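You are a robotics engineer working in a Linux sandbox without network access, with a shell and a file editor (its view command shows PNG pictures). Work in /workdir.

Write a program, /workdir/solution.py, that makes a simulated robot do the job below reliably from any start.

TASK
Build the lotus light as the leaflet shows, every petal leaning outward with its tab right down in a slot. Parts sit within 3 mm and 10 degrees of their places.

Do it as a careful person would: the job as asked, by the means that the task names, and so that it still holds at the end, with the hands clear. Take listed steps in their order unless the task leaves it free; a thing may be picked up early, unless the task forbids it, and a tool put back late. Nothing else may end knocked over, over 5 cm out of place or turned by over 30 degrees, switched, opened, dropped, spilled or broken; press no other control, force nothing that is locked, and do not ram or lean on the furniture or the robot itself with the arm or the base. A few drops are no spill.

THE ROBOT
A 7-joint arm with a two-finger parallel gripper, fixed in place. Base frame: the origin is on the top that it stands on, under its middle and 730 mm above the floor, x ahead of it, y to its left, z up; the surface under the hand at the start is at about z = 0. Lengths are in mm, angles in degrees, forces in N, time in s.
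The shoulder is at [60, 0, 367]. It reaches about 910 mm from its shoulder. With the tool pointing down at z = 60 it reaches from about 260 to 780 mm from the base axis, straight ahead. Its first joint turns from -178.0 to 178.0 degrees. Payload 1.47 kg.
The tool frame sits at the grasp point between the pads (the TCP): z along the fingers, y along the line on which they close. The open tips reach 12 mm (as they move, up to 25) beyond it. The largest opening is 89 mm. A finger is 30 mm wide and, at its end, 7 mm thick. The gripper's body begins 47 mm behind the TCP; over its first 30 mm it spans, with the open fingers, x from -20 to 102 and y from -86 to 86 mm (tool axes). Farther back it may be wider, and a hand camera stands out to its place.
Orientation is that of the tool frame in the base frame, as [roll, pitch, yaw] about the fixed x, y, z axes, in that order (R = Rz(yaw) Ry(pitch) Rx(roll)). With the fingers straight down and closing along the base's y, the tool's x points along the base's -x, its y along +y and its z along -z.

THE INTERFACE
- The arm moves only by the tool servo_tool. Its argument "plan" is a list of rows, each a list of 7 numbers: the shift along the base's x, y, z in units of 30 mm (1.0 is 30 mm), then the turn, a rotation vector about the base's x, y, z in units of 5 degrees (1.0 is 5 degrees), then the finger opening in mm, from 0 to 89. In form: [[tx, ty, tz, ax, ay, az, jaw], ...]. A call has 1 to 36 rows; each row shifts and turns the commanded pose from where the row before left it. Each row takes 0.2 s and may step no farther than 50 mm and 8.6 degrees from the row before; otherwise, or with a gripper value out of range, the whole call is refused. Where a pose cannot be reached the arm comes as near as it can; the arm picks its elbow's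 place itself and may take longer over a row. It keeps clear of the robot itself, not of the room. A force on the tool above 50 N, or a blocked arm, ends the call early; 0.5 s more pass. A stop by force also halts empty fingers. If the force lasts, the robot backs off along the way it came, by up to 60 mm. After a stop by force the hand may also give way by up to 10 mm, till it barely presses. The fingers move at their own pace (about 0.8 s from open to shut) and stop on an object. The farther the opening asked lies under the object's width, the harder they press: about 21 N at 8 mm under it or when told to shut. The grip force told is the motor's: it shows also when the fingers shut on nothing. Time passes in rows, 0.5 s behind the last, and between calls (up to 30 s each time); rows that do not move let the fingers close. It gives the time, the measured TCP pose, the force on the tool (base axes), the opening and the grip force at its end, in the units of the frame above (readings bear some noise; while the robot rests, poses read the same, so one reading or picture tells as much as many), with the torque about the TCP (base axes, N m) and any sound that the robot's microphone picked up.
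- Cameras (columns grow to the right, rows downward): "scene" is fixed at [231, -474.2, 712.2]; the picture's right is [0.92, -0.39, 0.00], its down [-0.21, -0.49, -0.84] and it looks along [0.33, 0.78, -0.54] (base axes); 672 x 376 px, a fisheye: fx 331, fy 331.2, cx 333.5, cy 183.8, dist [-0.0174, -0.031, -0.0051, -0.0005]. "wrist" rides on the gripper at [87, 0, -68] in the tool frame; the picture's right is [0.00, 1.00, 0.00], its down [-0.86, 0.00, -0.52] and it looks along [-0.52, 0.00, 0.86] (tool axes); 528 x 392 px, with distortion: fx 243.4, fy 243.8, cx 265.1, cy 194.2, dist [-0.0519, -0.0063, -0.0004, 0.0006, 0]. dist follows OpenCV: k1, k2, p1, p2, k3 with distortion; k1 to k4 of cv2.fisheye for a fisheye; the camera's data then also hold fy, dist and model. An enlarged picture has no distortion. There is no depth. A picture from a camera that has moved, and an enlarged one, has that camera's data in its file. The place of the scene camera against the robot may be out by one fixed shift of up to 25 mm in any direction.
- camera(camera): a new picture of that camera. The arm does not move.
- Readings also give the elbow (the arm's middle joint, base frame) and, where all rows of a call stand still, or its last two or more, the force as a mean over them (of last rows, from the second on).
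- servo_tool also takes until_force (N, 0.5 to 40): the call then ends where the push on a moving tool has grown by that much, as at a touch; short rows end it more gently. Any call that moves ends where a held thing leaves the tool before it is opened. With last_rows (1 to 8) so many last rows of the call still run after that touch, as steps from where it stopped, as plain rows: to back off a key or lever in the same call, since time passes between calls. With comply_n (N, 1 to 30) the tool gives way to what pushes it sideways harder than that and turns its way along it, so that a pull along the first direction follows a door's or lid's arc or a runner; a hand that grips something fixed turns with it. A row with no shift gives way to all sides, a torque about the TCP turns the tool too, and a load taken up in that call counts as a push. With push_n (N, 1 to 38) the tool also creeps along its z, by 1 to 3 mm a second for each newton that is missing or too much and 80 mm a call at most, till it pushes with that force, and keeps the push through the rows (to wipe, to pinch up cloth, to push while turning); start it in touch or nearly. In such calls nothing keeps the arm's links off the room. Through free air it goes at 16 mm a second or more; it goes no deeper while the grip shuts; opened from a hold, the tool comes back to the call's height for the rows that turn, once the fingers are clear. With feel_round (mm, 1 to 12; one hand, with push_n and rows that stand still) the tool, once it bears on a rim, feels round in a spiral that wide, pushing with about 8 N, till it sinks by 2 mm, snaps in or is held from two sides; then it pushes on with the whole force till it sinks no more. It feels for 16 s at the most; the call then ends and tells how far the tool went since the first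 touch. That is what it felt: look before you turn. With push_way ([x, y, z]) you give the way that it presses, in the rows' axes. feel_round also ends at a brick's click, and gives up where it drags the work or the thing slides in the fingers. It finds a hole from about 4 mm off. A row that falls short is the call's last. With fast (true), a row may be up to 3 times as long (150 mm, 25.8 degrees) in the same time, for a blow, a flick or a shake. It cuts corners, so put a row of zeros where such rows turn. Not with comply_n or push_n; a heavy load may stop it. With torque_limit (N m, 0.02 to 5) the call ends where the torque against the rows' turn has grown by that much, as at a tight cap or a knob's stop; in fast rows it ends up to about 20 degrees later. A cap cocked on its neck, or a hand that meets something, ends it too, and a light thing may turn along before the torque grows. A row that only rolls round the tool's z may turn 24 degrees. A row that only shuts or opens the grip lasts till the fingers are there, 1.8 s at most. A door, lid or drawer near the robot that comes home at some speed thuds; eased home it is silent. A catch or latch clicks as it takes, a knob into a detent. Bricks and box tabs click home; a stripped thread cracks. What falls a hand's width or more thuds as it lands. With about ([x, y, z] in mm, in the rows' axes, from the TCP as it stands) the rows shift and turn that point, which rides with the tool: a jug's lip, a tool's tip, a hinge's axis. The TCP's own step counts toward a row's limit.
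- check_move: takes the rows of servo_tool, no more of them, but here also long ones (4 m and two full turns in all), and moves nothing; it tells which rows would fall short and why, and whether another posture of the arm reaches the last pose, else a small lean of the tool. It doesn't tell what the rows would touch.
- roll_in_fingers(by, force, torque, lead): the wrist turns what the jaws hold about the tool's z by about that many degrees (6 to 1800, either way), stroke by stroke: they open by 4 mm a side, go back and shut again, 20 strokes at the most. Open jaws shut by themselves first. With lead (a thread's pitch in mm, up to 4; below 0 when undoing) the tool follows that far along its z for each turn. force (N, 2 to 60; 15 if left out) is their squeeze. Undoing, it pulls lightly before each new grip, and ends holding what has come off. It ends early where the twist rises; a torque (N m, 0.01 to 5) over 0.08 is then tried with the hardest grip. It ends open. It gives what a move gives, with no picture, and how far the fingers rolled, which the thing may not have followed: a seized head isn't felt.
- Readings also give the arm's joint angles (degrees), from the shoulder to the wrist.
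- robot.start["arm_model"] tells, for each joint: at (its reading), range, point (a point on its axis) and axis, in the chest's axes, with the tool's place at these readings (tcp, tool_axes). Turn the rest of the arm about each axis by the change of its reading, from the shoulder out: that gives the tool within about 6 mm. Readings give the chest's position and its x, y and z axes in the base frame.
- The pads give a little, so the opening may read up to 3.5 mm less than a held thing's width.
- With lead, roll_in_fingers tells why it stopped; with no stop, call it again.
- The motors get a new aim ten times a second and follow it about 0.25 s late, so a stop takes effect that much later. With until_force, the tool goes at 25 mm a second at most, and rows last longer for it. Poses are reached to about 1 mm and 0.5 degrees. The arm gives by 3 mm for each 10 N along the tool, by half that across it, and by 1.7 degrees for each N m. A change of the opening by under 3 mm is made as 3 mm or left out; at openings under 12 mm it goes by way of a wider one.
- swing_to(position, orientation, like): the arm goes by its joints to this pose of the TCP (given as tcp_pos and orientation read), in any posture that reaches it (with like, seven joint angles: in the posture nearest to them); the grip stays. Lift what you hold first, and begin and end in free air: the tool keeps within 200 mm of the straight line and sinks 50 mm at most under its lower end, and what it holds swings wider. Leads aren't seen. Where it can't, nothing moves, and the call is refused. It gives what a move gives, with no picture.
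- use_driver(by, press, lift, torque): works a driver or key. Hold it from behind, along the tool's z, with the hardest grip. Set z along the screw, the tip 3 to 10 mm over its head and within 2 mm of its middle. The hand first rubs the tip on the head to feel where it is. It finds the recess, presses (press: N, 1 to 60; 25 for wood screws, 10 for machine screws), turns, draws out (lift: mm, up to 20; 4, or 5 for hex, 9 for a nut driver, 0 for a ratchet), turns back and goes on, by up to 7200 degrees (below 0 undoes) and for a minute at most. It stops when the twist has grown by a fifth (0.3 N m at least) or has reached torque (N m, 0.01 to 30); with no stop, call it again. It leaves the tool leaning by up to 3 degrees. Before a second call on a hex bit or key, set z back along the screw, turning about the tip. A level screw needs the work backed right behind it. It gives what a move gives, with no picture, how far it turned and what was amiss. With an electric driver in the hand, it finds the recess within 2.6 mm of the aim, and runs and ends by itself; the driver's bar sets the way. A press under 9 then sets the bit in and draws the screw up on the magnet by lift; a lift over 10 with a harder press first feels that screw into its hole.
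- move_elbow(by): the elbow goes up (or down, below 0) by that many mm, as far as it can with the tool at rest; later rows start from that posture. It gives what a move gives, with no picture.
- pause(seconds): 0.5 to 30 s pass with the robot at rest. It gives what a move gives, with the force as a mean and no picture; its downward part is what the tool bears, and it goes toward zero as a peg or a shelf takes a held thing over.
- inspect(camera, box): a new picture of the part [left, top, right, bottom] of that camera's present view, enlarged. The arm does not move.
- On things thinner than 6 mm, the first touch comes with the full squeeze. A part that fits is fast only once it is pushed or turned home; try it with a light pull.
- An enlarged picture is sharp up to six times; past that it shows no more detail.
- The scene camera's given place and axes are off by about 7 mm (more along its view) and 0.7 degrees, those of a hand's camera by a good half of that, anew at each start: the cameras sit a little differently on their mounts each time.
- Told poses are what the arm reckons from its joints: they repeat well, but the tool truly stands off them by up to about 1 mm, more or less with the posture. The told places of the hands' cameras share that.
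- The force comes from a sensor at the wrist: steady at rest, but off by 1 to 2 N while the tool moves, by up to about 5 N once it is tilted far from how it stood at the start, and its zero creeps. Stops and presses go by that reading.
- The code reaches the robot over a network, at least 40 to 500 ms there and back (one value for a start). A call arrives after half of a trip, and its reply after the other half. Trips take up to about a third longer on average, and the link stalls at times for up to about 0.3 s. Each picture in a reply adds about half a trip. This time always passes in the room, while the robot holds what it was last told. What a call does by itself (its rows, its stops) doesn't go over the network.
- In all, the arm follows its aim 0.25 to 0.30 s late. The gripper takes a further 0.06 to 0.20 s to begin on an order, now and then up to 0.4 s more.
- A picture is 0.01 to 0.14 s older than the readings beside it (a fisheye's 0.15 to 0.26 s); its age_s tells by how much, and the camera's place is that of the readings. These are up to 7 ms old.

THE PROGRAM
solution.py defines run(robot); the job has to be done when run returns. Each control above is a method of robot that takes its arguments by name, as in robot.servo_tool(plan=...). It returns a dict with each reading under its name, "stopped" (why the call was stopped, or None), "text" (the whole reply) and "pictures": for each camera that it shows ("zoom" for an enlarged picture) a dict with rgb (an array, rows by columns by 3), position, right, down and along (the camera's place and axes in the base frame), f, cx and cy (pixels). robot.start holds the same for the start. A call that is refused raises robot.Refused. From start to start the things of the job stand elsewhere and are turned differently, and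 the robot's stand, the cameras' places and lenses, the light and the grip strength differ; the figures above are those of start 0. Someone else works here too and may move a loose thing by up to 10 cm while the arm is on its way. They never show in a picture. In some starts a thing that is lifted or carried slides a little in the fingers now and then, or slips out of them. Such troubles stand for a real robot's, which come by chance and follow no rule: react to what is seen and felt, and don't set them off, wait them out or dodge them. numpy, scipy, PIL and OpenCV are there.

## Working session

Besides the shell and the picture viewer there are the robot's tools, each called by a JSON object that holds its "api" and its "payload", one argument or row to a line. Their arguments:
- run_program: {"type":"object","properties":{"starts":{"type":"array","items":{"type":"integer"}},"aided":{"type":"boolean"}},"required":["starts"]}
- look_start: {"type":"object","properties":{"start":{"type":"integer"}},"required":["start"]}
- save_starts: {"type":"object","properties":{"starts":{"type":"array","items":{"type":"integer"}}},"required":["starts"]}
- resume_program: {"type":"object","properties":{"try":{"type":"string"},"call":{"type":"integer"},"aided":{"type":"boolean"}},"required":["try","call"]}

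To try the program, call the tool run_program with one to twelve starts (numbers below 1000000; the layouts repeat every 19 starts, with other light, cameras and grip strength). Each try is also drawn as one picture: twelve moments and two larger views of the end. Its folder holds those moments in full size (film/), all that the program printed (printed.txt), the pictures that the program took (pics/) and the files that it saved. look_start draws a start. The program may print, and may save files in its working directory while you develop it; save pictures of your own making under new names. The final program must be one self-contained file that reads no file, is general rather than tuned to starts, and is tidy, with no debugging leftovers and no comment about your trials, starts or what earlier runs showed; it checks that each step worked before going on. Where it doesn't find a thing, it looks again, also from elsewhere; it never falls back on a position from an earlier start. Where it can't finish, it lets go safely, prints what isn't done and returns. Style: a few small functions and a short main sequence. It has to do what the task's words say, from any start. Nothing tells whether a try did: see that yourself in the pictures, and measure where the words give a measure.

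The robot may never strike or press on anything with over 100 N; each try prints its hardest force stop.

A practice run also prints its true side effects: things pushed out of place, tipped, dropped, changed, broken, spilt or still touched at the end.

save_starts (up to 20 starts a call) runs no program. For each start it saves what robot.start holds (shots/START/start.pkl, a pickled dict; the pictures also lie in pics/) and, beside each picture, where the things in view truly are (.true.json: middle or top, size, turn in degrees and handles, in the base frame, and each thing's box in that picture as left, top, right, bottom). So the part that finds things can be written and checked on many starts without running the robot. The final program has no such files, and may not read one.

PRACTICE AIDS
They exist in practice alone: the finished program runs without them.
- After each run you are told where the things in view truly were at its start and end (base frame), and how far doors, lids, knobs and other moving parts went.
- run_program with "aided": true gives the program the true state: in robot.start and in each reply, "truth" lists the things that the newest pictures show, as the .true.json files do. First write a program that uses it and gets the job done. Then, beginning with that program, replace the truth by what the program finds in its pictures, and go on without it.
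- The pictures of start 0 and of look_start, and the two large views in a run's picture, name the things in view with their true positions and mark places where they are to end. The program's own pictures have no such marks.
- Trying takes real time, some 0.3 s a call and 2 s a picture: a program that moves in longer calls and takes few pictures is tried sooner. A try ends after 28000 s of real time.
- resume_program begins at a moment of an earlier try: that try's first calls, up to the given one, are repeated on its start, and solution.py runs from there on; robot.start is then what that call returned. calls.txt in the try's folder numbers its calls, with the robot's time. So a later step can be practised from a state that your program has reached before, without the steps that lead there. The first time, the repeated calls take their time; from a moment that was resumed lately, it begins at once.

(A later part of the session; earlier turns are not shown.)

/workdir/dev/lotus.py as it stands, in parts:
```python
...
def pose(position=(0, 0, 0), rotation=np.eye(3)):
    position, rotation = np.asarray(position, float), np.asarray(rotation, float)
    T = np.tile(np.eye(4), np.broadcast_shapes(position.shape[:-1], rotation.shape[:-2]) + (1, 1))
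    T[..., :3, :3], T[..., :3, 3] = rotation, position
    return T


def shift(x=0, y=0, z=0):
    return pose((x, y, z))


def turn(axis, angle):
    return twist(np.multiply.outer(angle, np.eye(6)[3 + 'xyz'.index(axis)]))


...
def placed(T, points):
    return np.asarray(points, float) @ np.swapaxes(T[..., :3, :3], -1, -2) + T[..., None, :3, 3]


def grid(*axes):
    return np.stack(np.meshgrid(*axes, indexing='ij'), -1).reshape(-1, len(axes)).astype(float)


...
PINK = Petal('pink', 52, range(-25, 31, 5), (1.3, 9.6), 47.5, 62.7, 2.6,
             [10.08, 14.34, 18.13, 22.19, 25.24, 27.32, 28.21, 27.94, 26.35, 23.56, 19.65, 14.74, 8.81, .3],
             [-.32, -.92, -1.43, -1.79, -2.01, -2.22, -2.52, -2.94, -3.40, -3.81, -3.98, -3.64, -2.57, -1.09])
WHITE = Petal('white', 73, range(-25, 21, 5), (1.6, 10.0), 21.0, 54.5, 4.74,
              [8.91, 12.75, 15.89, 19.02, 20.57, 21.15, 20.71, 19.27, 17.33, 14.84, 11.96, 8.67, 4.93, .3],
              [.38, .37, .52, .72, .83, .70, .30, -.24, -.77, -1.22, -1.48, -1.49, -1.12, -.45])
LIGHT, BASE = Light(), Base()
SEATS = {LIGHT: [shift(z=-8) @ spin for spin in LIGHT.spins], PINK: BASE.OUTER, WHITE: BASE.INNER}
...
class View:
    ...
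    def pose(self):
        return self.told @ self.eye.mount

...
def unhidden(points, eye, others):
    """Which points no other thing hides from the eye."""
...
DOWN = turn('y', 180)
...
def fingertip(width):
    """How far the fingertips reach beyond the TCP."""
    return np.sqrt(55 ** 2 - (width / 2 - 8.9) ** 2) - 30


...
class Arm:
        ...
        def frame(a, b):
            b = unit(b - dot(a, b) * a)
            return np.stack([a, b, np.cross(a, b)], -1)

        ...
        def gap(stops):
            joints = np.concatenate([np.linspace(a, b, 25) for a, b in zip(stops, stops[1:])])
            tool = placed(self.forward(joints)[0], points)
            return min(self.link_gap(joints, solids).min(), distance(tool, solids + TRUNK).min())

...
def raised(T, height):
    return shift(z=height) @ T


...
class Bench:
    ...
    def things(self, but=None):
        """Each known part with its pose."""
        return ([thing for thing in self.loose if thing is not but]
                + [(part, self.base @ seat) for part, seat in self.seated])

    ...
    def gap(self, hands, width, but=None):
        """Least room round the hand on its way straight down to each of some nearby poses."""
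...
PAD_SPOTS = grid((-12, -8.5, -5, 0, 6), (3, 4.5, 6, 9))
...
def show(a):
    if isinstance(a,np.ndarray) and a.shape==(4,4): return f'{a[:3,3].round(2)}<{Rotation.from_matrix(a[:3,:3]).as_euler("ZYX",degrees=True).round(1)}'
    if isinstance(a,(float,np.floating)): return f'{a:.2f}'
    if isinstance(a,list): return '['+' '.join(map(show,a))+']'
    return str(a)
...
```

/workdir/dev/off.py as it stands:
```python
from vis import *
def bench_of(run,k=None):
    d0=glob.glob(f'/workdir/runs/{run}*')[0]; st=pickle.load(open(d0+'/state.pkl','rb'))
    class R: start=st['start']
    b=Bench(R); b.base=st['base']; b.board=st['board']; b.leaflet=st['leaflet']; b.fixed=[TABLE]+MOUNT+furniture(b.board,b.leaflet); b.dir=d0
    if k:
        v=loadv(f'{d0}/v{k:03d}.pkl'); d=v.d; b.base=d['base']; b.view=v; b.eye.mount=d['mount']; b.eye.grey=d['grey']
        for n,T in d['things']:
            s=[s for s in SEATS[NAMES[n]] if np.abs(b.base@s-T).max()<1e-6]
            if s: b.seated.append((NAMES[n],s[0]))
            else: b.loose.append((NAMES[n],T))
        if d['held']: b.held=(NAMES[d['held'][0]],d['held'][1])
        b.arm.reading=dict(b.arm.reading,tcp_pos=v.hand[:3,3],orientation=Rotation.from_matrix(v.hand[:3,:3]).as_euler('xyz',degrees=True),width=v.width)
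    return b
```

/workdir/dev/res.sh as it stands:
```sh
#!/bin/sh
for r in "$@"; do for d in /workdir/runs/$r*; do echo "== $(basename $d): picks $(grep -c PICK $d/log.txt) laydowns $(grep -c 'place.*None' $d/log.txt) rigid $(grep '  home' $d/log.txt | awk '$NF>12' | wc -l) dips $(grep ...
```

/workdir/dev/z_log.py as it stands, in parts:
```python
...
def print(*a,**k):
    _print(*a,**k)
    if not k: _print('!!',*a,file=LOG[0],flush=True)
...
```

{"api": "run_program", "payload": {
  "starts": [1,2,3,4]
}}

```text
start 1: the program ran to its end; ended at 783 s after 602 calls; force stops 0; side effects: none; picture: runs/029_start1/film.png
truly, at the start (base frame, mm): electric tea light middle [618.0, -61.0, 25.0], turned -45.0 degrees; pink lotus petal middle [160.0, 156.0, 40.0], turned -45.0 degrees; pink lotus petal middle [204.0, 212.0, 22.0], turned -170.0 degrees; pink lotus petal middle [288.0, 284.0, 40.0], turned -45.0 degrees; pink lotus petal middle [270.0, 110.0, 40.0], turned -45.0 degrees; pink lotus petal middle [334.0, 174.0, 40.0], turned -45.0 degrees; white lotus petal middle [545.0, -378.0, 4.0], turned -108.0 degrees; white lotus petal middle [710.0, -266.0, 45.0], turned -45.0 degrees; white lotus petal middle [819.0, -144.0, 9.0], turned 35.0 degrees; white lotus petal middle [607.0, -227.0, 45.0], turned -45.0 degrees; white lotus petal middle [671.0, -163.0, 45.0], turned -45.0 degrees; lotus base middle [452.0, -43.0, 16.0], turned -45.0 degrees; lotus project board middle [477.0, -18.0, 11.0], turned -45.0 degrees
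truly, at the end (base frame, mm): electric tea light middle [453.0, -43.0, 37.0], turned -59.0 degrees; pink lotus petal middle [385.0, -8.0, 44.0], turned 153.0 degrees; pink lotus petal middle [399.0, -96.0, 44.0], turned -135.0 degrees; pink lotus petal middle [487.0, -111.0, 44.0], turned -63.0 degrees; pink lotus petal middle [528.0, -32.0, 44.0], turned 9.0 degrees; pink lotus petal middle [465.0, 32.0, 44.0], turned 81.0 degrees; white lotus petal middle [434.0, -4.0, 49.0], turned 117.0 degrees; white lotus petal middle [446.0, -85.0, 49.0], turned -99.0 degrees; white lotus petal middle [410.0, -50.0, 49.0], turned -171.0 degrees; white lotus petal middle [491.0, -63.0, 49.0], turned -27.0 degrees; white lotus petal middle [484.0, -13.0, 49.0], turned 45.0 degrees; lotus base middle [453.0, -43.0, 16.0], turned -45.0 degrees; lotus project board middle [477.0, -19.0, 11.0], turned -45.0 degrees; lotus leaflet middle [664.0, 169.0, 133.0], turned -45.0 degrees
The lotus light is built.

start 2: the program ran to its end; ended at 1150 s after 756 calls; force stops 0; side effects: none; picture: runs/029_start2/film.png
truly, at the start (base frame, mm): electric tea light middle [393.0, -205.0, 25.0], turned -139.0 degrees; pink lotus petal middle [224.0, 297.0, 40.0], turned -90.0 degrees; pink lotus petal middle [323.0, 292.0, 21.0], turned 52.0 degrees; pink lotus petal middle [404.0, 297.0, 40.0], turned -90.0 degrees; pink lotus petal middle [269.0, 187.0, 40.0], turned -90.0 degrees; pink lotus petal middle [359.0, 187.0, 40.0], turned -90.0 degrees; white lotus petal middle [224.0, -390.0, 45.0], turned -90.0 degrees; white lotus petal middle [314.0, -390.0, 45.0], turned -90.0 degrees; white lotus petal middle [504.0, -332.0, 6.0], turned 57.0 degrees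; white lotus petal middle [269.0, -290.0, 45.0], turned -90.0 degrees; white lotus petal middle [359.0, -290.0, 45.0], turned -90.0 degrees; lotus leaflet middle [595.0, -59.0, 133.0], turned -89.0 degrees; lotus project board middle [324.0, -50.0, 11.0], turned -90.0 degrees; lotus base middle [289.0, -50.0, 16.0], turned -90.0 degrees
truly, at the end (base frame, mm): electric tea light middle [288.0, -50.0, 37.0], turned -61.0 degrees; pink lotus petal middle [350.0, -92.0, 44.0], turned -34.0 degrees; pink lotus petal middle [212.0, -53.0, 44.0], turned -178.0 degrees; pink lotus petal middle [261.0, 21.0, 44.0], turned 110.0 degrees; pink lotus petal middle [347.0, -4.0, 44.0], turned 38.0 degrees; pink lotus petal middle [266.0, -123.0, 44.0], turned -106.0 degrees; white lotus petal middle [330.0, -49.0, 49.0], turned 2.0 degrees; white lotus petal middle [299.0, -9.0, 49.0], turned 74.0 degrees; white lotus petal middle [375.0, -209.0, 10.0], turned -119.0 degrees; white lotus petal middle [302.0, -91.0, 49.0], turned -70.0 degrees; white lotus petal middle [254.0, -77.0, 49.0], turned -142.0 degrees; lotus base middle [287.0, -50.0, 16.0], turned -88.0 degrees; lotus project board middle [324.0, -50.0, 11.0], turned -90.0 degrees; lotus leaflet middle [595.0, -59.0, 133.0], turned -89.0 degrees
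Looking again: no way was found to take hold of a white petal.
Not in place: white petal.

start 3: the program ran to its end; ended at 1161 s after 692 calls; force stops 0; side effects: none; picture: runs/029_start3/film.png
truly, at the start (base frame, mm): electric tea light middle [648.0, -94.0, 25.0], turned 42.0 degrees; pink lotus petal middle [160.0, 156.0, 40.0], turned -45.0 degrees; pink lotus petal middle [229.0, 190.0, 10.0], turned -156.0 degrees; pink lotus petal middle [304.0, 318.0, 13.0], turned 94.0 degrees; pink lotus petal middle [270.0, 110.0, 40.0], turned -45.0 degrees; pink lotus petal middle [334.0, 174.0, 40.0], turned -45.0 degrees; white lotus petal middle [646.0, -329.0, 45.0], turned -45.0 degrees; white lotus petal middle [710.0, -266.0, 45.0], turned -45.0 degrees; white lotus petal middle [774.0, -202.0, 45.0], turned -45.0 degrees; white lotus petal middle [607.0, -227.0, 45.0], turned -45.0 degrees; white lotus petal middle [671.0, -163.0, 45.0], turned -45.0 degrees; lotus base middle [452.0, -43.0, 16.0], turned -45.0 degrees; lotus project board middle [477.0, -18.0, 11.0], turned -45.0 degrees; lotus leaflet middle [668.0, 172.0, 133.0], turned -46.0 degrees
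truly, at the end (base frame, mm): electric tea light middle [452.0, -44.0, 37.0], turned 3.0 degrees; pink lotus petal middle [464.0, 31.0, 44.0], turned 81.0 degrees; pink lotus petal middle [399.0, -98.0, 44.0], turned -135.0 degrees; pink lotus petal middle [384.0, -10.0, 44.0], turned 153.0 degrees; pink lotus petal middle [527.0, -32.0, 44.0], turned 9.0 degrees; pink lotus petal middle [487.0, -111.0, 44.0], turned -63.0 degrees; white lotus petal middle [482.0, -14.0, 50.0], turned 45.0 degrees; white lotus petal middle [433.0, -7.0, 50.0], turned 117.0 degrees; white lotus petal middle [410.0, -51.0, 49.0], turned -171.0 degrees; white lotus petal middle [490.0, -63.0, 49.0], turned -26.0 degrees; white lotus petal middle [446.0, -86.0, 50.0], turned -98.0 degrees; lotus base middle [452.0, -44.0, 16.0], turned -45.0 degrees; lotus project board middle [477.0, -20.0, 11.0], turned -45.0 degrees
Looking again: the fingers met something on the way to the pink petal.
Looking again: the fingers met something on the way to the pink petal.
Looking again: the fingers met something on the way to the pink petal.
Looking again: the fingers met something on the way to the pink petal.
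The lotus light is built.

start 4: the program ran to its end; ended at 1676 s after 951 calls; force stops 0; side effects: lotus outer is still touched; picture: runs/029_start4/film.png
truly, at the start (base frame, mm): electric tea light middle [378.0, 204.0, 25.0], turned -89.0 degrees; pink lotus petal middle [-52.0, 368.0, 40.0], turned -45.0 degrees; pink lotus petal middle [12.0, 432.0, 40.0], turned -45.0 degrees; pink lotus petal middle [109.0, 508.0, 10.0], turned 20.0 degrees; pink lotus petal middle [54.0, 317.0, 16.0], turned 71.0 degrees; pink lotus petal middle [121.0, 386.0, 40.0], turned -45.0 degrees; white lotus petal middle [371.0, -132.0, 9.0], turned 178.0 degrees; white lotus petal middle [498.0, -54.0, 45.0], turned -45.0 degrees; white lotus petal middle [561.0, 10.0, 45.0], turned -45.0 degrees; white lotus petal middle [342.0, -51.0, 10.0], turned -137.0 degrees; white lotus petal middle [459.0, 49.0, 45.0], turned -45.0 degrees; lotus base middle [240.0, 169.0, 16.0], turned -45.0 degrees
truly, at the end (base frame, mm): electric tea light middle [233.0, 163.0, 37.0], turned -61.0 degrees; pink lotus petal middle [228.0, 163.0, 320.0], turned 19.0 degrees; pink lotus petal middle [250.0, 237.0, 45.0], turned 78.0 degrees; pink lotus petal middle [177.0, 113.0, 44.0], turned -138.0 degrees; pink lotus petal middle [309.0, 171.0, 44.0], turned 6.0 degrees; pink lotus petal middle [264.0, 94.0, 44.0], turned -66.0 degrees; white lotus petal middle [191.0, 159.0, 49.0], turned -174.0 degrees; white lotus petal middle [271.0, 141.0, 49.0], turned -30.0 degrees; white lotus petal middle [216.0, 203.0, 49.0], turned 114.0 degrees; white lotus petal middle [224.0, 121.0, 49.0], turned -102.0 degrees; white lotus petal middle [266.0, 192.0, 49.0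], turned 42.0 degrees; lotus base middle [234.0, 163.0, 16.0], turned -48.0 degrees; lotus project board middle [264.0, 194.0, 11.0], turned -45.0 degrees; lotus leaflet middle [508.0, 331.0, 133.0], turned -45.0 degrees
Looking again: the base is no longer where it was.
Looking again: the base is no longer where it was.
Looking again: the base is no longer where it was.
Looking again: the base is no longer where it was.
Looking again: the pink petal is not in the fingers.
Looking again: the base is no longer where it was.
Looking again: the base is no longer where it was.
Looking again: no place was found to lay the pink petal down.
Looking again: the base is no longer where it was.
Looking again: no place was found to lay the pink petal down.
Looking again: no place was found to lay the pink petal down.
Looking again: no place was found to lay the pink petal down.
Stopped: no place was found to lay the pink petal down.
Not in place: pink petal.
```

```bash
cd /workdir; dev/res.sh 029; cat dev/lg.sh; dev/lg.sh 029_start2; dev/lg.sh 029_start4
```

```text
== 029_start1: picks 14 laydowns 3 rigid 3 dips 2 swingF 10
571:!! The lotus light is built.
== 029_start2: picks 20 laydowns 10 rigid 1 dips 0 swingF 15
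441:!! Looking again: no way was found to take hold of a white petal.
637:!! Not in place: white petal.
== 029_start3: picks 19 laydowns 4 rigid 3 dips 1 swingF 7
276:!! Looking again: the fingers met something on the way to the pink petal.
303:!! Looking again: the fingers met something on the way to the pink petal.
330:!! Looking again: the fingers met something on the way to the pink petal.
357:!! Looking again: the fingers met something on the way to the pink petal.
673:!! The lotus light is built.
== 029_start4: picks 20 laydowns 11 rigid 3 dips 0 swingF 29
588:!! Looking again: the base is no longer where it was.
629:!! Looking again: the base is no longer where it was.
697:  move 1094.90 short by [ 4.61 -1.53 -2.79]  [out of reach, approached as far as the arm can: row 2 (row 2: the arm would meet the robot's body; s
703:!! Looking again: the base is no longer where it was.
741:!! Looking again: the base is no longer where it was.
762:!! Looking again: the pink petal is not in the fingers.
811:!! Looking again: the base is no longer where it was.
921:!! Looking again: the base is no longer where it was.
943:!! Looking again: no place was found to lay the pink petal down.
981:!! Looking again: the base is no longer where it was.
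1000:!! Looking again: no place was found to lay the pink petal down.
1017:!! Looking again: no place was found to lay the pink petal down.
1034:!! Looking again: no place was found to lay the pink petal down.
1050:!! Stopped: no place was found to lay the pink petal down.
1051:!! Not in place: pink petal.
#!/bin/sh
# brief log
for r in "$@"; do for d in /workdir/runs/$r*; do echo "== $d"; grep "!!\|PICK\|^place\|SWING True\|short by.*\(blocked\|50 N\|above\)" $d/log.txt | cut -c1-170; done; done
== /workdir/runs/029_start2
PICK tea light [  68.15 -158.25    2.38]<[-3.3 -0.2 -1.7] hold 0 [-5.    0.   18.06]<[0. 0. 0.] lean 1.74 3.92
place tea light 0.37 True 0
PICK pink petal [-100.25  368.53   20.42]<[-90.1   0.5  -0.5] hold 0 [-5.   0.  12.5]<[ 0. -5.  0.] lean 5.55 10.79
place pink petal -2.86 True 0
PICK pink petal [-55.59 258.84  20.12]<[-90.    1.9  -0.2] hold 0 [-5.   0.  12.5]<[ 0. -5.  0.] lean 6.92 12.01
place pink petal -4.29 True 0
PICK pink petal [ 34.78 258.19  19.42]<[-90.4   1.7  -0.5] hold 0 [-5.   0.  12.5]<[ 0. -5.  0.] lean 6.71 13.21
place pink petal -4.70 True 0
PICK pink petal [ 80.53 367.96  19.2 ]<[-89.9   0.9   0.3] hold 0 [-5.   0.  12.5]<[ 0. -5.  0.] lean 5.92 14.42
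place pink petal -5.64 True 0
PICK pink petal [-18.32 318.79  15.7 ]<[51.4 35.9 -0. ] hold 2 [-12.   0.  16.]<[ 0. 30.  0.] lean 5.92 22.58
place pink petal 29.76 False None
PICK pink petal [102.06  85.72  13.28]<[99.8 51.8 -0.2] hold 0 [-12.    0.   18.5]<[ 0. 10.  0.] lean 41.80 28.32
place pink petal 11.39 True 0
PICK white petal [ -99.48 -330.22   20.98]<[-90.6   2.9   1. ] hold 0 [-5.    0.   14.62]<[ 0. -5.  0.] lean 7.93 31.63
place white petal -4.61 True 0
PICK white petal [ -54.4  -230.93   22.13]<[-90.3   1.9   0.5] hold 0 [ 6.    0.   14.62]<[0. 0. 0.] lean 1.94 33.33
place white petal 0.85 True 0
PICK white petal [  -9.95 -330.86   20.9 ]<[-89.9   2.5   0.4] hold 0 [ 6.    0.   14.62]<[0. 5. 0.] lean 2.57 35.09
place white petal 4.65 True 0
PICK white petal [  35.34 -232.02   20.97]<[-89.1   0.6  -0.2] hold 0 [ 6.    0.   14.62]<[0. 0. 0.] lean 0.62 36.83
place white petal 0.14 True 0
!! Looking again: no way was found to take hold of a white petal.
PICK white petal [ 165.45 -304.07    8.81]<[63.4 79.1  7.3] hold 2 [-8.5  0.  22. ]<[ 0. 80.  0.] lean 1.58 72.48
place white petal 79.75 False None
PICK white petal [  65.63 -138.02    8.88]<[-118.1   72.7    1.5] hold 0 [-5.    0.   20.62]<[ 0. 70.  0.] lean 2.70 87.60
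place white petal 70.54 False None
PICK white petal [  62.66 -138.19    9.09]<[-118.6   72.8    2.1] hold 0 [ 6.    0.   20.62]<[180.  70.   0.] lean 2.92 102.57
place white petal -68.24 False None
PICK white petal [  62.17 -139.43    9.74]<[-116.7   73.     1.5] hold 0 [ 6.    0.   20.62]<[180.  70.   0.] lean 3.08 111.21
place white petal -69.89 False None
PICK white petal [  62.   -139.15    9.35]<[-117.4   72.9    1.7] hold 0 [-5.    0.   20.62]<[ 0. 70.  0.] lean 2.93 121.94
place white petal 70.39 False None
PICK white petal [  62.96 -137.5     9.28]<[-118.7   72.9    1.5] hold 0 [-5.    0.   20.62]<[ 0. 70.  0.] lean 2.90 134.45
place white petal 70.59 False None
PICK white petal [  62.15 -137.84    9.16]<[-119.    72.7    1.1] hold 0 [ 6.    0.   20.62]<[180.  70.   0.] lean 2.67 145.60
place white petal -69.64 False None
PICK white petal [  52.27 -156.02    9.16]<[-115.3   73.1    2.5] hold 0 [ 6.    0.   20.62]<[180.  70.   0.] lean 3.18 161.47
place white petal -70.28 False None
PICK white petal [  61.45 -139.04    9.18]<[-116.9   72.8    1.5] hold 0 [ 6.    0.   20.62]<[180.  70.   0.] lean 2.83 173.85
place white petal -70.17 False None
!! Not in place: white petal.
== /workdir/runs/029_start4
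PICK tea light [ 86.16 -72.78   4.82]<[-39.7  -0.8  -1.3] hold 0 [-5.    0.   18.06]<[0. 0. 0.] lean 1.55 4.14
place tea light 0.18 True 0
PICK pink petal [-101.1  369.    21. ]<[-89.3   1.7   0.3] hold 0 [-5.   0.  12.5]<[ 0. -5.  0.] lean 6.73 7.56
place pink petal -5.54 True 0
PICK pink petal [-11.03 368.85  21.17]<[-89.6   1.2  -0.1] hold 0 [-5.   0.  12.5]<[ 0. -5.  0.] lean 6.23 8.90
place pink petal -4.82 True 0
PICK pink petal [ 34.2  258.73  20.48]<[-89.7   1.4   0.5] hold 0 [-5.   0.  12.5]<[ 0. -5.  0.] lean 6.44 10.04
place pink petal -5.11 True 0
PICK pink petal [ 86.48 343.75  13.14]<[-25.2  51.3  -0.1] hold 0 [-12.   0.  17.]<[ 0. 15.  0.] lean 36.32 11.60
place pink petal 16.70 True 0
PICK pink petal [-91.42 233.89  15.65]<[25.6 38.6 37.3] hold 4 [-12.     0.    21.99]<[-0. 30.  0.] lean 24.71 29.91
place pink petal 30.22 False None
PICK pink petal [-51.21  51.15  25.82]<[108.9   3.    1.8] hold 0 [-12.    0.   12.5]<[0. 5. 0.] lean 2.67 38.40
place pink petal -0.37 True 0
PICK white petal [  35.55 -231.71   21.2 ]<[-89.    0.5   0.5] hold 0 [-5.    0.   14.62]<[ 0. -5.  0.] lean 5.53 44.78
place white petal -5.15 True 0
PICK white petal [ -10.26 -330.75   21.16]<[-89.9   1.8  -0. ] hold 0 [ 6.    0.   14.62]<[0. 0. 0.] lean 1.81 46.56
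place white petal 0.08 True 0
PICK white petal [  80.07 -331.61   20.99]<[-89.4   1.7   0.2] hold 0 [ 6.    0.   14.62]<[0. 0. 0.] lean 1.68 48.20
place white petal -0.11 True 0
PICK white petal [ -93.67 -228.52    9.5 ]<[175.4  72.4  -1.8] hold 0 [ 6.    0.   20.62]<[180.  70.   0.] lean 2.47 52.61
place white petal -69.64 False None
PICK white petal [  63.76 -141.34   10.39]<[-115.3   72.7    1.1] hold 0 [-12.     0.    20.62]<[ 0. 10.  0.] lean 62.74 57.72
place white petal 10.35 True 0
PICK white petal [-137.72 -326.62    7.84]<[129.4  72.9  -2.6] hold 0 [ 6.    0.   20.62]<[180.  70.   0.] lean 2.98 71.07
place white petal -69.87 False None
PICK white petal [  63.18 -139.7    10.88]<[-116.3   73.1    2.4] hold 0 [-12.     0.    20.62]<[ 0. 15.  0.] lean 58.16 75.02
place white petal 15.26 True 0
PICK pink petal [105.61  84.49  13.  ]<[86.8 51.7 -0.6] hold 0 [-12.    0.   18.5]<[0. 0. 0.] lean 51.72 84.10
place pink petal 0.48 True 0
!! Looking again: the base is no longer where it was.
place pink petal -2.31 True 0
!! Looking again: the base is no longer where it was.
place pink petal -3.81 True None
PICK pink petal [  7.4  -28.96  25.66]<[-36.6   1.8  -0.1] hold 0 [-8.5  0.  12.5]<[0. 0. 0.] lean 1.78 98.60
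place pink petal 1.76 True 0
!! Looking again: the base is no longer where it was.
place pink petal 1.43 True 0
!! Looking again: the base is no longer where it was.
place pink petal -29.62 True None
!! Looking again: the pink petal is not in the fingers.
PICK pink petal [  62.85 -135.8    12.79]<[-118.3   51.3    0.1] hold 0 [-12.    0.   18.5]<[ 0. -5.  0.] lean 56.35 118.23
place pink petal -5.03 True 0
!! Looking again: the base is no longer where it was.
place pink petal -3.44 True None
PICK pink petal [  28.62 -194.21   14.06]<[59.4 51.7 -1. ] hold 0 [-12.   0.  17.]<[ 0. -5.  0.] lean 56.73 129.07
place pink petal -4.37 True 0
PICK pink petal [74.25  8.55 13.7 ]<[-133.8   50.1  -15.2] hold 2 [-12.    0.   20.5]<[ 0. 50.  0.] lean 9.72 141.49
place pink petal 50.24 False None
PICK pink petal [  66.54 -133.49   14.79]<[-119.    51.9    0.2] hold 0 [-12.    0.   15.5]<[0. 0. 0.] lean 51.87 157.91
place pink petal 0.08 True 0
!! Looking again: the base is no longer where it was.
place pink petal 0.08 True None
!! Looking again: no place was found to lay the pink petal down.
place pink petal 0.08 True 0
!! Looking again: the base is no longer where it was.
place pink petal 2.13 True None
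!! Looking again: no place was found to lay the pink petal down.
place pink petal 2.13 True None
!! Looking again: no place was found to lay the pink petal down.
place pink petal 2.13 True None
!! Looking again: no place was found to lay the pink petal down.
!! Stopped: no place was found to lay the pink petal down.
!! Not in place: pink petal.
```

View /workdir/runs/029_start4/film.png

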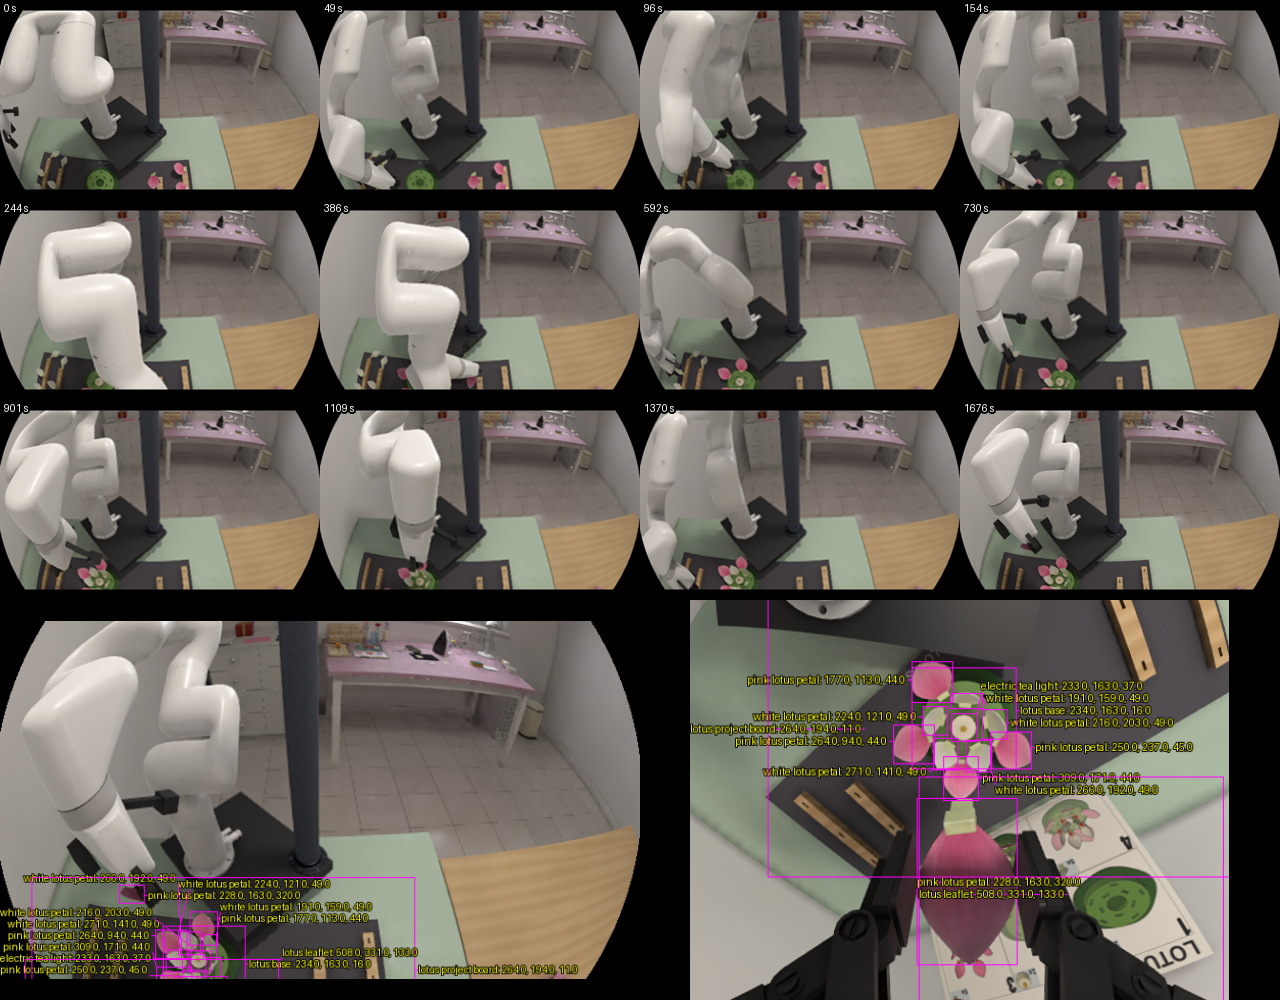

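```bash
cd /workdir; grep -n "" runs/029_start4/log.txt | sed -n 205,300p | cut -c1-220
```

```text
205:photo 54 340.00 [185.2 197.1  75.4]<[-28.1  17.2 180. ]
206:  held [-1.1  -0.02  1.1 ]<[ 0.1  2.2 -0. ] 0.87 47.70 2.40
207:  base [-0.02  0.07 -0.11]<[-0. -0. -0.] 0.96
208:  foot [-1.54  0.07 -2.99]<[-0.2  2.4 -0.1] [-0.50 -0.30 0.20]
209:  move 342.90 short by [-0.37  0.3   1.27] stopped in row 5: the force on the tool changed by as much as was aske []
210:  home [ 0.4  -0.06 -0.21]<[0.  0.1 0. ] [-0.20 -0.20 1.00] 47.70 2.60
211:photo 55 345.90 [186.2 196.8 104.8]<[-27.9  19.5 179.9]
212:  base [-0.11 -0.19  0.37]<[ 0.  0. -0.] 0.97
213:  sits pink petal [ 0.42 -0.25  0.56]<[-0.   3.1  0.1] 0.82
214:PICK pink petal [-91.42 233.89  15.65]<[25.6 38.6 37.3] hold 4 [-12.     0.    21.99]<[-0. 30.  0.] lean 24.71 29.91
215:  reach True [ 121.   19.  -57.  139. -130.  -54.  -10.]
216:photo 56 372.30 [ 34.3 288.9 190.4]<[-143.2  -19.2  164.2]
217:  seen [ 0.44 -1.08  2.07]<[-0.6  0.5  0.5] 0.83
218:photo 57 374.40 [ 36.9 288.5  86.6]<[-143.8  -19.9  164.7]
219:  seen [-0.17 -0.45  3.07]<[-0.7  0.4  1. ] 0.79
220:  closed 12.40 9.10 [-0.10 0.00 0.20]
221:  load -0.47
222:  grip 9.50 12.40 9.40
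223:photo 58 391.00 [ 37.4 290.3 190.4]<[-144.2  -20.   164.2]
224:place pink petal 30.22 False None
225:  reach True [ 59.  23.  21. 122. 134. -49. -17.]
226:  grip 9.50 12.40 9.70
227:photo 59 415.40 [295.6 424.  328.4]<[ 79.3  14.8 179.9]
228:photo 60 417.90 [208.1 398.3 328.4]<[134.3  14.9 179.9]
229:photo 61 420.60 [179.4 311.9 328.1]<[-170.4   15.  -179.9]
230:detect pink petal [235.78 349.33   9.  ] [277.14 329.24  14.36]<[131.1  51.9  -0.7] [0.81 0.80 0.81] 1.00
231:detect pink petal [151.78 216.33  69.  ] [190.43 193.98  25.82]<[153.1   3.    1.8] [0.54 0.45 0.55] 0.42
232:detect white petal [326.78 454.33  69.  ] [362.02 484.26  54.88]<[154.7  -8.6 -97.6] [0.25 0.25 0.19] 0.23
233:detect white petal [340.78 468.33  54.  ] [366.41 483.72  67.48]<[154.1  23.6 -59.7] [0.26 0.15 0.12] 0.25
234:detect white petal [312.78 440.33  54.  ] [322.17 443.48  25.2 ]<[-30.2 -10.4 -40.8] [0.20 0.18 0.21] 0.12
235:detect white petal [326.78 454.33  39.  ] [353.29 469.54  18.3 ]<[-84.7  -7.3  22.8] [0.13 0.16 0.15] 0.17
236:detect white petal [389.78 314.33   9.  ] [385.05 353.45  33.59]<[ -93.7  -31.3 -158. ] [0.35 0.40 0.29] 0.07
237:detect white petal [424.78 279.33   9.  ] [487.55 264.44  12.96]<[133.9  77.7 -37. ] [0.51 0.36 0.29] 0.03
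238:detect white petal [494.78 209.33   9.  ] [531.6  207.15  23.98]<[ 79.9  56.  -93.9] [0.48 0.45 0.49] 0.05
239:detect white petal [368.78 335.33   9.  ] [363.91 370.39  27.08]<[ -86.   -38.1 -153. ] [0.37 0.35 0.43] 0.06
240:detect white petal [473.78 230.33   9.  ] [508.44 214.4  -16.49]<[-160.   37.   61.] [0.43 0.45 0.42] 0.02
241:detect white petal [354.78 482.33  69.  ] [365.64 511.68  90.6 ]<[-69.1  64.2  56.9] [0.22 0.20 0.15] 0.16
242:detect white petal [298.78 412.33   9.  ] [321.28 406.06 -31.4 ]<[170.8  -0.7  12.2] [0.31 0.34 0.27] 0.10
243:detect white petal [452.78 251.33   9.  ] [459.68 281.99  29.72]<[ 16.3  57.3 106.3] [0.43 0.35 0.37] 0.07
244:detect white petal [319.78 391.33   9.  ] [359.17 378.55  20.97]<[-126.5   84.4   84.6] [0.33 0.36 0.46] 0.08
245:detect white petal [375.78 503.33  69.  ] [368.37 516.25  79.15]<[-116.3  -76.7 -179. ] [0.13 0.11 0.14] 0.14
246:survey [276.78 327.33  25.  ] [[white petal [ -91.26 -227.03   10.08]<[175.7  73.7  -2. ]] [white petal [  37.66 -229.04   20.96]<[-89.9   2.1   0.6]] [white petal [  82.48 -329.29   20.61]<[-90.4   2.1  -0.4]] [whit
247:PICK pink petal [-51.21  51.15  25.82]<[108.9   3.    1.8] hold 0 [-12.    0.   12.5]<[0. 5. 0.] lean 2.67 38.40
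248:  reach True [ -36.  -17.   82.  145. -153.  -43. -128.]
249:photo 62 435.20 [180.5 200.8 189.9]<[-27.2   1.9 178.1]
250:  seen [-1.13 -0.63 -0.48]<[ 0.3  0.1 -0.1] 0.87
251:photo 63 437.10 [181.1 200.2 107.5]<[-26.7   1.7 178.3]
252:  seen [-0.52 -1.09  0.01]<[ 0.3 -0.1 -0.3] 0.92
253:  closed 55.60 18.40 [0.00 -0.20 0.50]
254:  closed 55.60 20.60 [-0.70 0.10 2.00]
255:  closed 55.60 18.60 [0.00 -0.20 0.50]
256:  load -0.10
257:  grip 46.42 55.60 18.30
258:photo 64 469.80 [180.7 201.1 189.4]<[-26.6   2.1 178.4]
259:  held [ 2.16  0.16 -2.07]<[-1.4 -5.5 -1.4] 0.81 55.60 18.30
260:  reach True [ -20.  -25.   52.  158. -152.  -41.  142.]
261:  grip 46.42 55.60 18.30
262:place pink petal -0.37 True 0
263:photo 65 480.20 [191.  123.6 190. ]<[ 45.8   0.  178.5]
264:  base [-0.76  3.33 -0.1 ]<[-0.6 -0.   0. ] 0.84
265:  grip 46.42 55.60 18.30
266:photo 66 482.70 [188.  126.1  94. ]<[ 44.8  -0.3 178.4]
267:  held [ 0.03 -0.02 -0.12]<[-0.1 -0.3 -0.2] 0.91 55.60 18.30
268:  base [ 0.32 -0.58 -0.46]<[ 0. -0.  0.] 0.93
269:  foot [ 0.64 -0.63 14.58]<[-0.3 -0.2 -0.2] [-0.20 -0.20 0.60]
270:  grip 46.42 55.60 18.60
271:photo 67 484.90 [189.1 126.2  81.4]<[ 45.3  -0.7 178.2]
272:  held [ 0.14 -0.05 -0.2 ]<[ 0.1 -0.2  0. ] 0.79 55.60 18.60
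273:  base [-0.15 -0.14 -0.13]<[ 0.1 -0.   0. ] 0.94
274:  foot [-0.4  -0.12  2.03]<[ 0.2 -0.  -0. ] [-0.20 0.10 0.40]
275:  grip 46.42 55.60 18.40
276:photo 68 487.40 [188.8 125.7  75.3]<[ 45.2  -0.7 178.2]
277:  held [-0.77 -0.05  0.85]<[0.2 1.6 0.1] 0.77 55.60 18.40
278:  base [-0.2  -0.04  0.06]<[ 0. -0.  0.] 0.92
279:  foot [-1.21 -0.02 -3.25]<[0.3 1.5 0.1] [0.00 0.20 0.60]
280:  move 490.00 short by [-0.8   0.03  1.3 ] stopped in row 4: the force on the tool changed by as much as was aske []
281:  home [ 0.55 -0.49 -0.19]<[-0.   0.   0.1] [-0.60 -0.30 0.80] 56.10 25.50
282:photo 69 493.10 [189.2 125.7 104.6]<[ 45.    0.7 178.3]
283:  base [ 1.01  0.38 -0.02]<[-0.3 -0.   0. ] 0.96
284:  sits pink petal [ 0.55 -0.26  0.1 ]<[-0.4  2.4 -0.5] 0.88
285:photo 70 503.30 [473.2  85.3 328.3]<[ 79.3  15.2 180. ]
286:photo 71 506.10 [386.1  59.5 328. ]<[ 134.4   15.  -179.9]
287:photo 72 516.20 [356.8 -26.3 328.7]<[-170.8   15.   179.9]
288:detect white petal [322.39 -59.26   9.  ] [359.31 -33.35   9.5 ]<[-140.1   72.4   -1.8] [0.60 0.60 0.60] 0.94
289:detect white petal [ 350.39 -122.26    9.  ] [ 394.17 -133.6     7.84]<[173.7  72.9  -2.6] [0.70 0.70 0.57] 0.97
290:detect white petal [448.39  38.74  54.  ] [453.81  54.85  21.2 ]<[-44.6   0.5   0.5] [0.66 0.66 0.66] 0.94
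291:detect white petal [490.39 -59.26  39.  ] [490.45 -47.94  21.16]<[-45.5   1.8  -0. ] [0.66 0.66 0.66] 0.95
292:detect white petal [546.39  10.74  69.  ] [555.54  14.7   20.99]<[-45.    1.7   0.2] [0.70 0.70 0.70] 0.97
293:detect white petal [ 658.39 -171.26   69.  ] [ 709.39 -134.34   69.39]<[-118.2  -56.6  145.1] [0.32 0.25 0.23] 0.20
294:detect white petal [ 672.39 -185.26   54.  ] [ 713.71 -151.28   74.23]<[ -3.8  67.8 141. ] [0.28 0.25 0.24] 0.20
295:detect white petal [ 679.39 -199.26   39.  ] [ 676.53 -206.36   63.24]<[ -41.1   38.1 -114.9] [0.17 0.22 0.20] 0.15
296:detect white petal [ 672.39 -150.26   69.  ] [ 710.28 -147.02   72.66]<[-176.7  -67.3 -173.6] [0.26 0.24 0.28] 0.22
297:detect white petal [ 651.39 -192.26   54.  ] [ 676.82 -136.58  103.38]<[-145.3  -38.9 -176.7] [0.25 0.21 0.19] 0.16
298:detect white petal [ 679.39 -164.26   54.  ] [ 707.02 -133.78   79.58]<[-130.3  -49.3  162.5] [0.30 0.29 0.33] 0.21
299:detect white petal [ 658.39 -213.26   39.  ] [ 691.42 -201.19   60.8 ]<[ 23.1  43.8 156.6] [0.18 0.24 0.21] 0.18
300:detect white petal [ 595.39 -220.26   69.  ] [ 575.1  -218.21   96.67]<[-20.2 -13.3 168.1] [0.20 0.20 0.17] 0.12
```

```bash
cd /workdir/dev; cat t15.py; cat > t23.py <<'EOF'
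from off import *
b=bench_of('029_start2'); part=WHITE
side,depth=PAD_SPOTS.T; hold=part.holds[0]
T=b.board@shift(0,-140)@turn('z',-120)@turn('y',73); T=raised(T,6-placed(T,part.cloud)[:,2].min()); print('rest',show(T))
seat=BASE.INNER[0]
print('side ',side); print('depth',depth)
for angle in range(5,50,5):
    grasps=hold.frame@turn('y',-angle)@DOWN@pose(np.c_[-side,0*side,depth-fingertip(hold.width)])
    b.seated=[]; b.loose=[]
    print(angle,'pick ',np.array([b.gap((T@g)[None],hold.opening)[0] for g in grasps]).round(1))
    for name,nb in (('none',[]),('one',[1,3]),('both',[1,2,3,4])):
        b.seated=[(LIGHT,SEATS[LIGHT][0])]+[(PINK,s) for s in BASE.OUTER]+[(WHITE,BASE.INNER[k]) for k in nb]
        gaps=np.array([b.gap((b.base@seat@g)[None],.9*hold.width)[0] for g in grasps])
        hand=raised(b.base@seat,16.5)@grasps[5]; eye=(hand@b.camera_in_hand)[:3,3]
        pts=placed(b.base@seat,grid([-2,2],[-7,-3,3,7],[0.2,3]))
        print('   ',name.ljust(5),gaps.round(1),'vis',unhidden(pts,eye,b.things()).mean().round(2))
EOF
python t23.py
```

```text
from off import *
b=bench_of(sys.argv[1],int(sys.argv[2])); part,H=b.held; print('in hand',show(inv(H)),'centre in hand',placed(H,part.centre),b.view.width,len(b.seated))
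for seat in b.free_seats(part):
    hand=b.base@seat@inv(H); print(show(hand),[round(b.gap(hand[None],w)[0],1) for w in (30,34,38,42,46)],len(b.postures(hand)))
    side,depth=PAD_SPOTS.T; offsets = DOWN @ pose(np.c_[-side, 0 * side, depth - fingertip(part.width)])
    for w in (part.width-8,part.width+3):
      print('w',w,'cols side',side[::4],'depth',depth[:4])
      for a in range(-25,31,5):
        g=b.gap(b.base@seat@pose(part.centre)@turn('y',-a)@offsets,w); print(a,' | '.join(' '.join(f'{x:4.1f}' for x in r) for r in g.reshape(5,4)))
rest [ 326.1  -186.54   11.9 ]<[-120.4   73.    -0. ]
side  [-12.  -12.  -12.  -12.   -8.5  -8.5  -8.5  -8.5  -5.   -5.   -5.   -5.    0.    0.    0.    0.    6.    6.    6.    6. ]
depth [3.  4.5 6.  9.  3.  4.5 6.  9.  3.  4.5 6.  9.  3.  4.5 6.  9.  3.  4.5 6.  9. ]
5 pick  [ -1.1  -1.7  -2.2  -3.4  -4.4  -4.9  -5.5  -6.6  -7.6  -8.2  -8.7  -9.9 -12.2 -12.8 -13.4 -14.5 -17.8 -18.4 -18.9 -20.1]
    none  [10.3  9.2  7.7  5.1 10.4  9.3  8.   6.1  9.5  9.   8.   5.9  8.2  7.4  6.5  4.4  7.   5.6  4.9  2.8] vis 1.0
    one   [ 1.8  1.5  1.  -0.2  1.8  1.5  1.  -0.2  1.8  1.5  1.  -0.2  1.8  1.5  1.   0.3  3.5  3.5  3.5  2.3] vis 1.0
    both  [ 1.8  1.5  0.9 -0.2  1.8  1.5  0.9 -0.2  1.8  1.5  0.9 -0.2  1.8  1.5  0.9  0.3  3.5  3.5  3.5  2.3] vis 1.0
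10 pick  [  2.5   1.8   1.1  -0.2  -0.6  -1.3  -2.   -3.3  -3.7  -4.4  -5.1  -6.5  -8.2  -8.9  -9.6 -10.9 -13.5 -14.2 -14.9 -16.3]
    none  [7.7 6.8 5.5 4.8 8.4 6.9 6.5 6.3 9.  8.4 8.4 6.7 9.3 7.9 7.1 5.3 7.5 6.3 6.1 4.2] vis 1.0
    one   [ 1.8  1.1  1.  -0.2  1.8  1.1  1.  -0.2  1.8  1.1  1.  -0.2  1.8  1.1  1.   0.   2.6  2.1  1.9  1. ] vis 1.0
    both  [ 1.8  1.1  0.8 -0.3  1.8  1.1  0.8 -0.3  1.8  1.1  0.8 -0.3  1.8  1.1  0.8 -0.3  2.6  2.1  1.8  1. ] vis 1.0
15 pick  [  2.5   1.7   0.9  -0.7  -0.5  -1.3  -2.1  -3.7  -3.5  -4.3  -5.1  -6.6  -7.7  -8.5  -9.3 -10.9 -12.8 -13.6 -14.4 -16. ]
    none  [ 5.7  5.2  5.2  5.2  7.1  7.1  7.1  6.7  9.   9.   9.   6.7 10.1  9.4  8.3  6.5  9.1  8.   6.6  5.1] vis 1.0
    one   [ 1.5  1.   0.5 -0.3  1.5  1.   0.5 -0.3  1.5  1.   0.5 -0.3  1.5  1.   0.5 -0.   1.8  1.   0.5  0. ] vis 1.0
    both  [ 1.5  1.   0.5 -0.3  1.5  1.   0.5 -0.3  1.5  1.   0.5 -0.3  1.5  1.   0.5 -0.3  1.8  1.   0.5 -0.3] vis 1.0
20 pick  [  2.5   1.6   0.7  -1.1  -0.3  -1.2  -2.1  -3.9  -3.1  -4.   -4.9  -6.7  -7.1  -8.   -8.9 -10.7 -11.9 -12.8 -13.7 -15.5]
    none  [ 5.6  5.6  5.6  5.6  7.2  7.2  7.2  6.   9.5  9.5  8.8  6.  10.9  9.6  8.8  6.  10.1  9.2  8.1  6. ] vis 1.0
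    one   [ 1.1  1.  -0.  -0.4  1.1  1.  -0.  -0.4  1.1  1.  -0.  -0.4  1.1  1.  -0.  -0.4  1.1  1.   0.5 -0.4] vis 1.0
    both  [ 1.1  0.8 -0.  -0.6  1.1  0.8 -0.  -0.6  1.1  0.8 -0.  -0.6  1.1  0.8 -0.  -0.4  1.1  0.9  0.5 -0.4] vis 1.0
25 pick  [  2.5   1.5   0.5  -1.5  -0.1  -1.1  -2.1  -4.1  -2.7  -3.7  -4.7  -6.7  -6.4  -7.4  -8.4 -10.4 -10.8 -11.8 -12.9 -14.9]
    none  [ 1.8  0.3 -1.2 -4.2  1.8  0.3 -1.2 -4.2  1.8  0.3 -1.2 -3.2  1.8  1.8  1.6  1.2  7.2  7.2  7.   5.2] vis 0.56
    one   [ 1.   0.3 -1.2 -4.2  1.   0.3 -1.2 -4.2  1.   0.3 -1.2 -3.2  1.   0.8 -0.2 -0.8  1.   0.8  0.3 -0.8] vis 0.56
    both  [ 1.   0.3 -1.2 -4.2  1.   0.3 -1.2 -4.2  1.   0.3 -1.2 -3.2  1.   0.8 -0.2 -0.8  1.   0.8  0.3 -0.8] vis 0.56
30 pick  [  2.6   1.5   0.4  -1.8   0.2  -0.9  -2.   -4.2  -2.2  -3.3  -4.4  -6.6  -5.6  -6.7  -7.8 -10.   -9.7 -10.8 -11.9 -14.1]
    none  [ -8.2  -9.7 -11.2 -14.2  -8.2  -9.7 -11.2 -14.2  -8.2  -9.7 -10.7 -10.8  -5.8  -5.8  -5.9  -5.9   0.1   0.1  -0.3  -0.5] vis 0.25
    one   [ -8.2  -9.7 -11.2 -14.2  -8.2  -9.7 -11.2 -14.2  -8.2  -9.7 -10.7 -10.8  -5.8  -5.8  -5.9  -5.9   0.1   0.1  -0.3  -1.1] vis 0.25
    both  [ -8.2  -9.7 -11.2 -14.2  -8.2  -9.7 -11.2 -14.2  -8.2  -9.7 -10.7 -10.8  -5.8  -5.8  -5.9  -5.9   0.1   0.1  -0.3  -1.1] vis 0.25
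35 pick  [  2.7   1.5   0.3  -2.    0.6  -0.6  -1.8  -4.2  -1.6  -2.8  -4.   -6.3  -4.7  -5.9  -7.   -9.4  -8.4  -9.6 -10.7 -13.1]
    none  [-17.6 -19.1 -20.6 -23.6 -17.6 -19.1 -20.6 -22.6 -17.6 -19.1 -19.1 -19.1 -14.1 -14.1 -14.1 -14.1  -8.1  -8.1  -8.1  -8.3] vis 0.12
    one   [-17.6 -19.1 -20.6 -23.6 -17.6 -19.1 -20.6 -22.6 -17.6 -19.1 -19.1 -19.1 -14.1 -14.1 -14.1 -14.1  -8.1  -8.1  -8.1  -8.3] vis 0.12
    both  [-17.6 -19.1 -20.6 -23.6 -17.6 -19.1 -20.6 -22.6 -17.6 -19.1 -19.1 -19.1 -14.1 -14.1 -14.1 -14.1  -8.1  -8.1  -8.1  -8.3] vis 0.12
40 pick  [  2.8   1.6   0.3  -2.2   0.9  -0.3  -1.6  -4.1  -1.   -2.2  -3.5  -6.   -3.7  -4.9  -6.2  -8.7  -7.   -8.2  -9.5 -12. ]
    none  [-24.5 -24.3 -24.4 -25.  -24.5 -24.3 -24.4 -25.  -24.5 -24.3 -24.4 -25.  -23.2 -22.9 -22.6 -22.1 -17.2 -17.2 -17.2 -17.2] vis 0.0
    one   [-24.5 -24.3 -24.4 -25.  -24.5 -24.3 -24.4 -25.  -24.5 -24.3 -24.4 -25.  -23.2 -22.9 -22.6 -22.1 -17.2 -17.2 -17.2 -17.2] vis 0.0
    both  [-24.5 -24.3 -24.4 -25.  -24.5 -24.3 -24.4 -25.  -24.5 -24.3 -24.4 -25.  -23.2 -22.9 -22.6 -22.1 -17.2 -17.2 -17.2 -17.2] vis 0.0
45 pick  [  3.    1.7   0.4  -2.3   1.4   0.   -1.3  -3.9  -0.3  -1.6  -2.9  -5.6  -2.6  -3.9  -5.3  -7.9  -5.4  -6.8  -8.1 -10.7]
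    none  [-24.6 -24.8 -25.  -24.7 -24.6 -24.8 -25.  -24.7 -24.6 -24.8 -25.  -24.7 -24.6 -24.8 -25.  -24.7 -24.2 -23.7 -23.3 -22.9] vis 0.0
    one   [-24.6 -24.8 -25.  -24.7 -24.6 -24.8 -25.  -24.7 -24.6 -24.8 -25.  -24.7 -24.6 -24.8 -25.  -24.7 -24.2 -23.7 -23.3 -22.9] vis 0.0
    both  [-24.6 -24.8 -25.  -24.7 -24.6 -24.8 -25.  -24.7 -24.6 -24.8 -25.  -24.7 -24.6 -24.8 -25.  -24.7 -24.2 -23.7 -23.3 -22.9] vis 0.0
```

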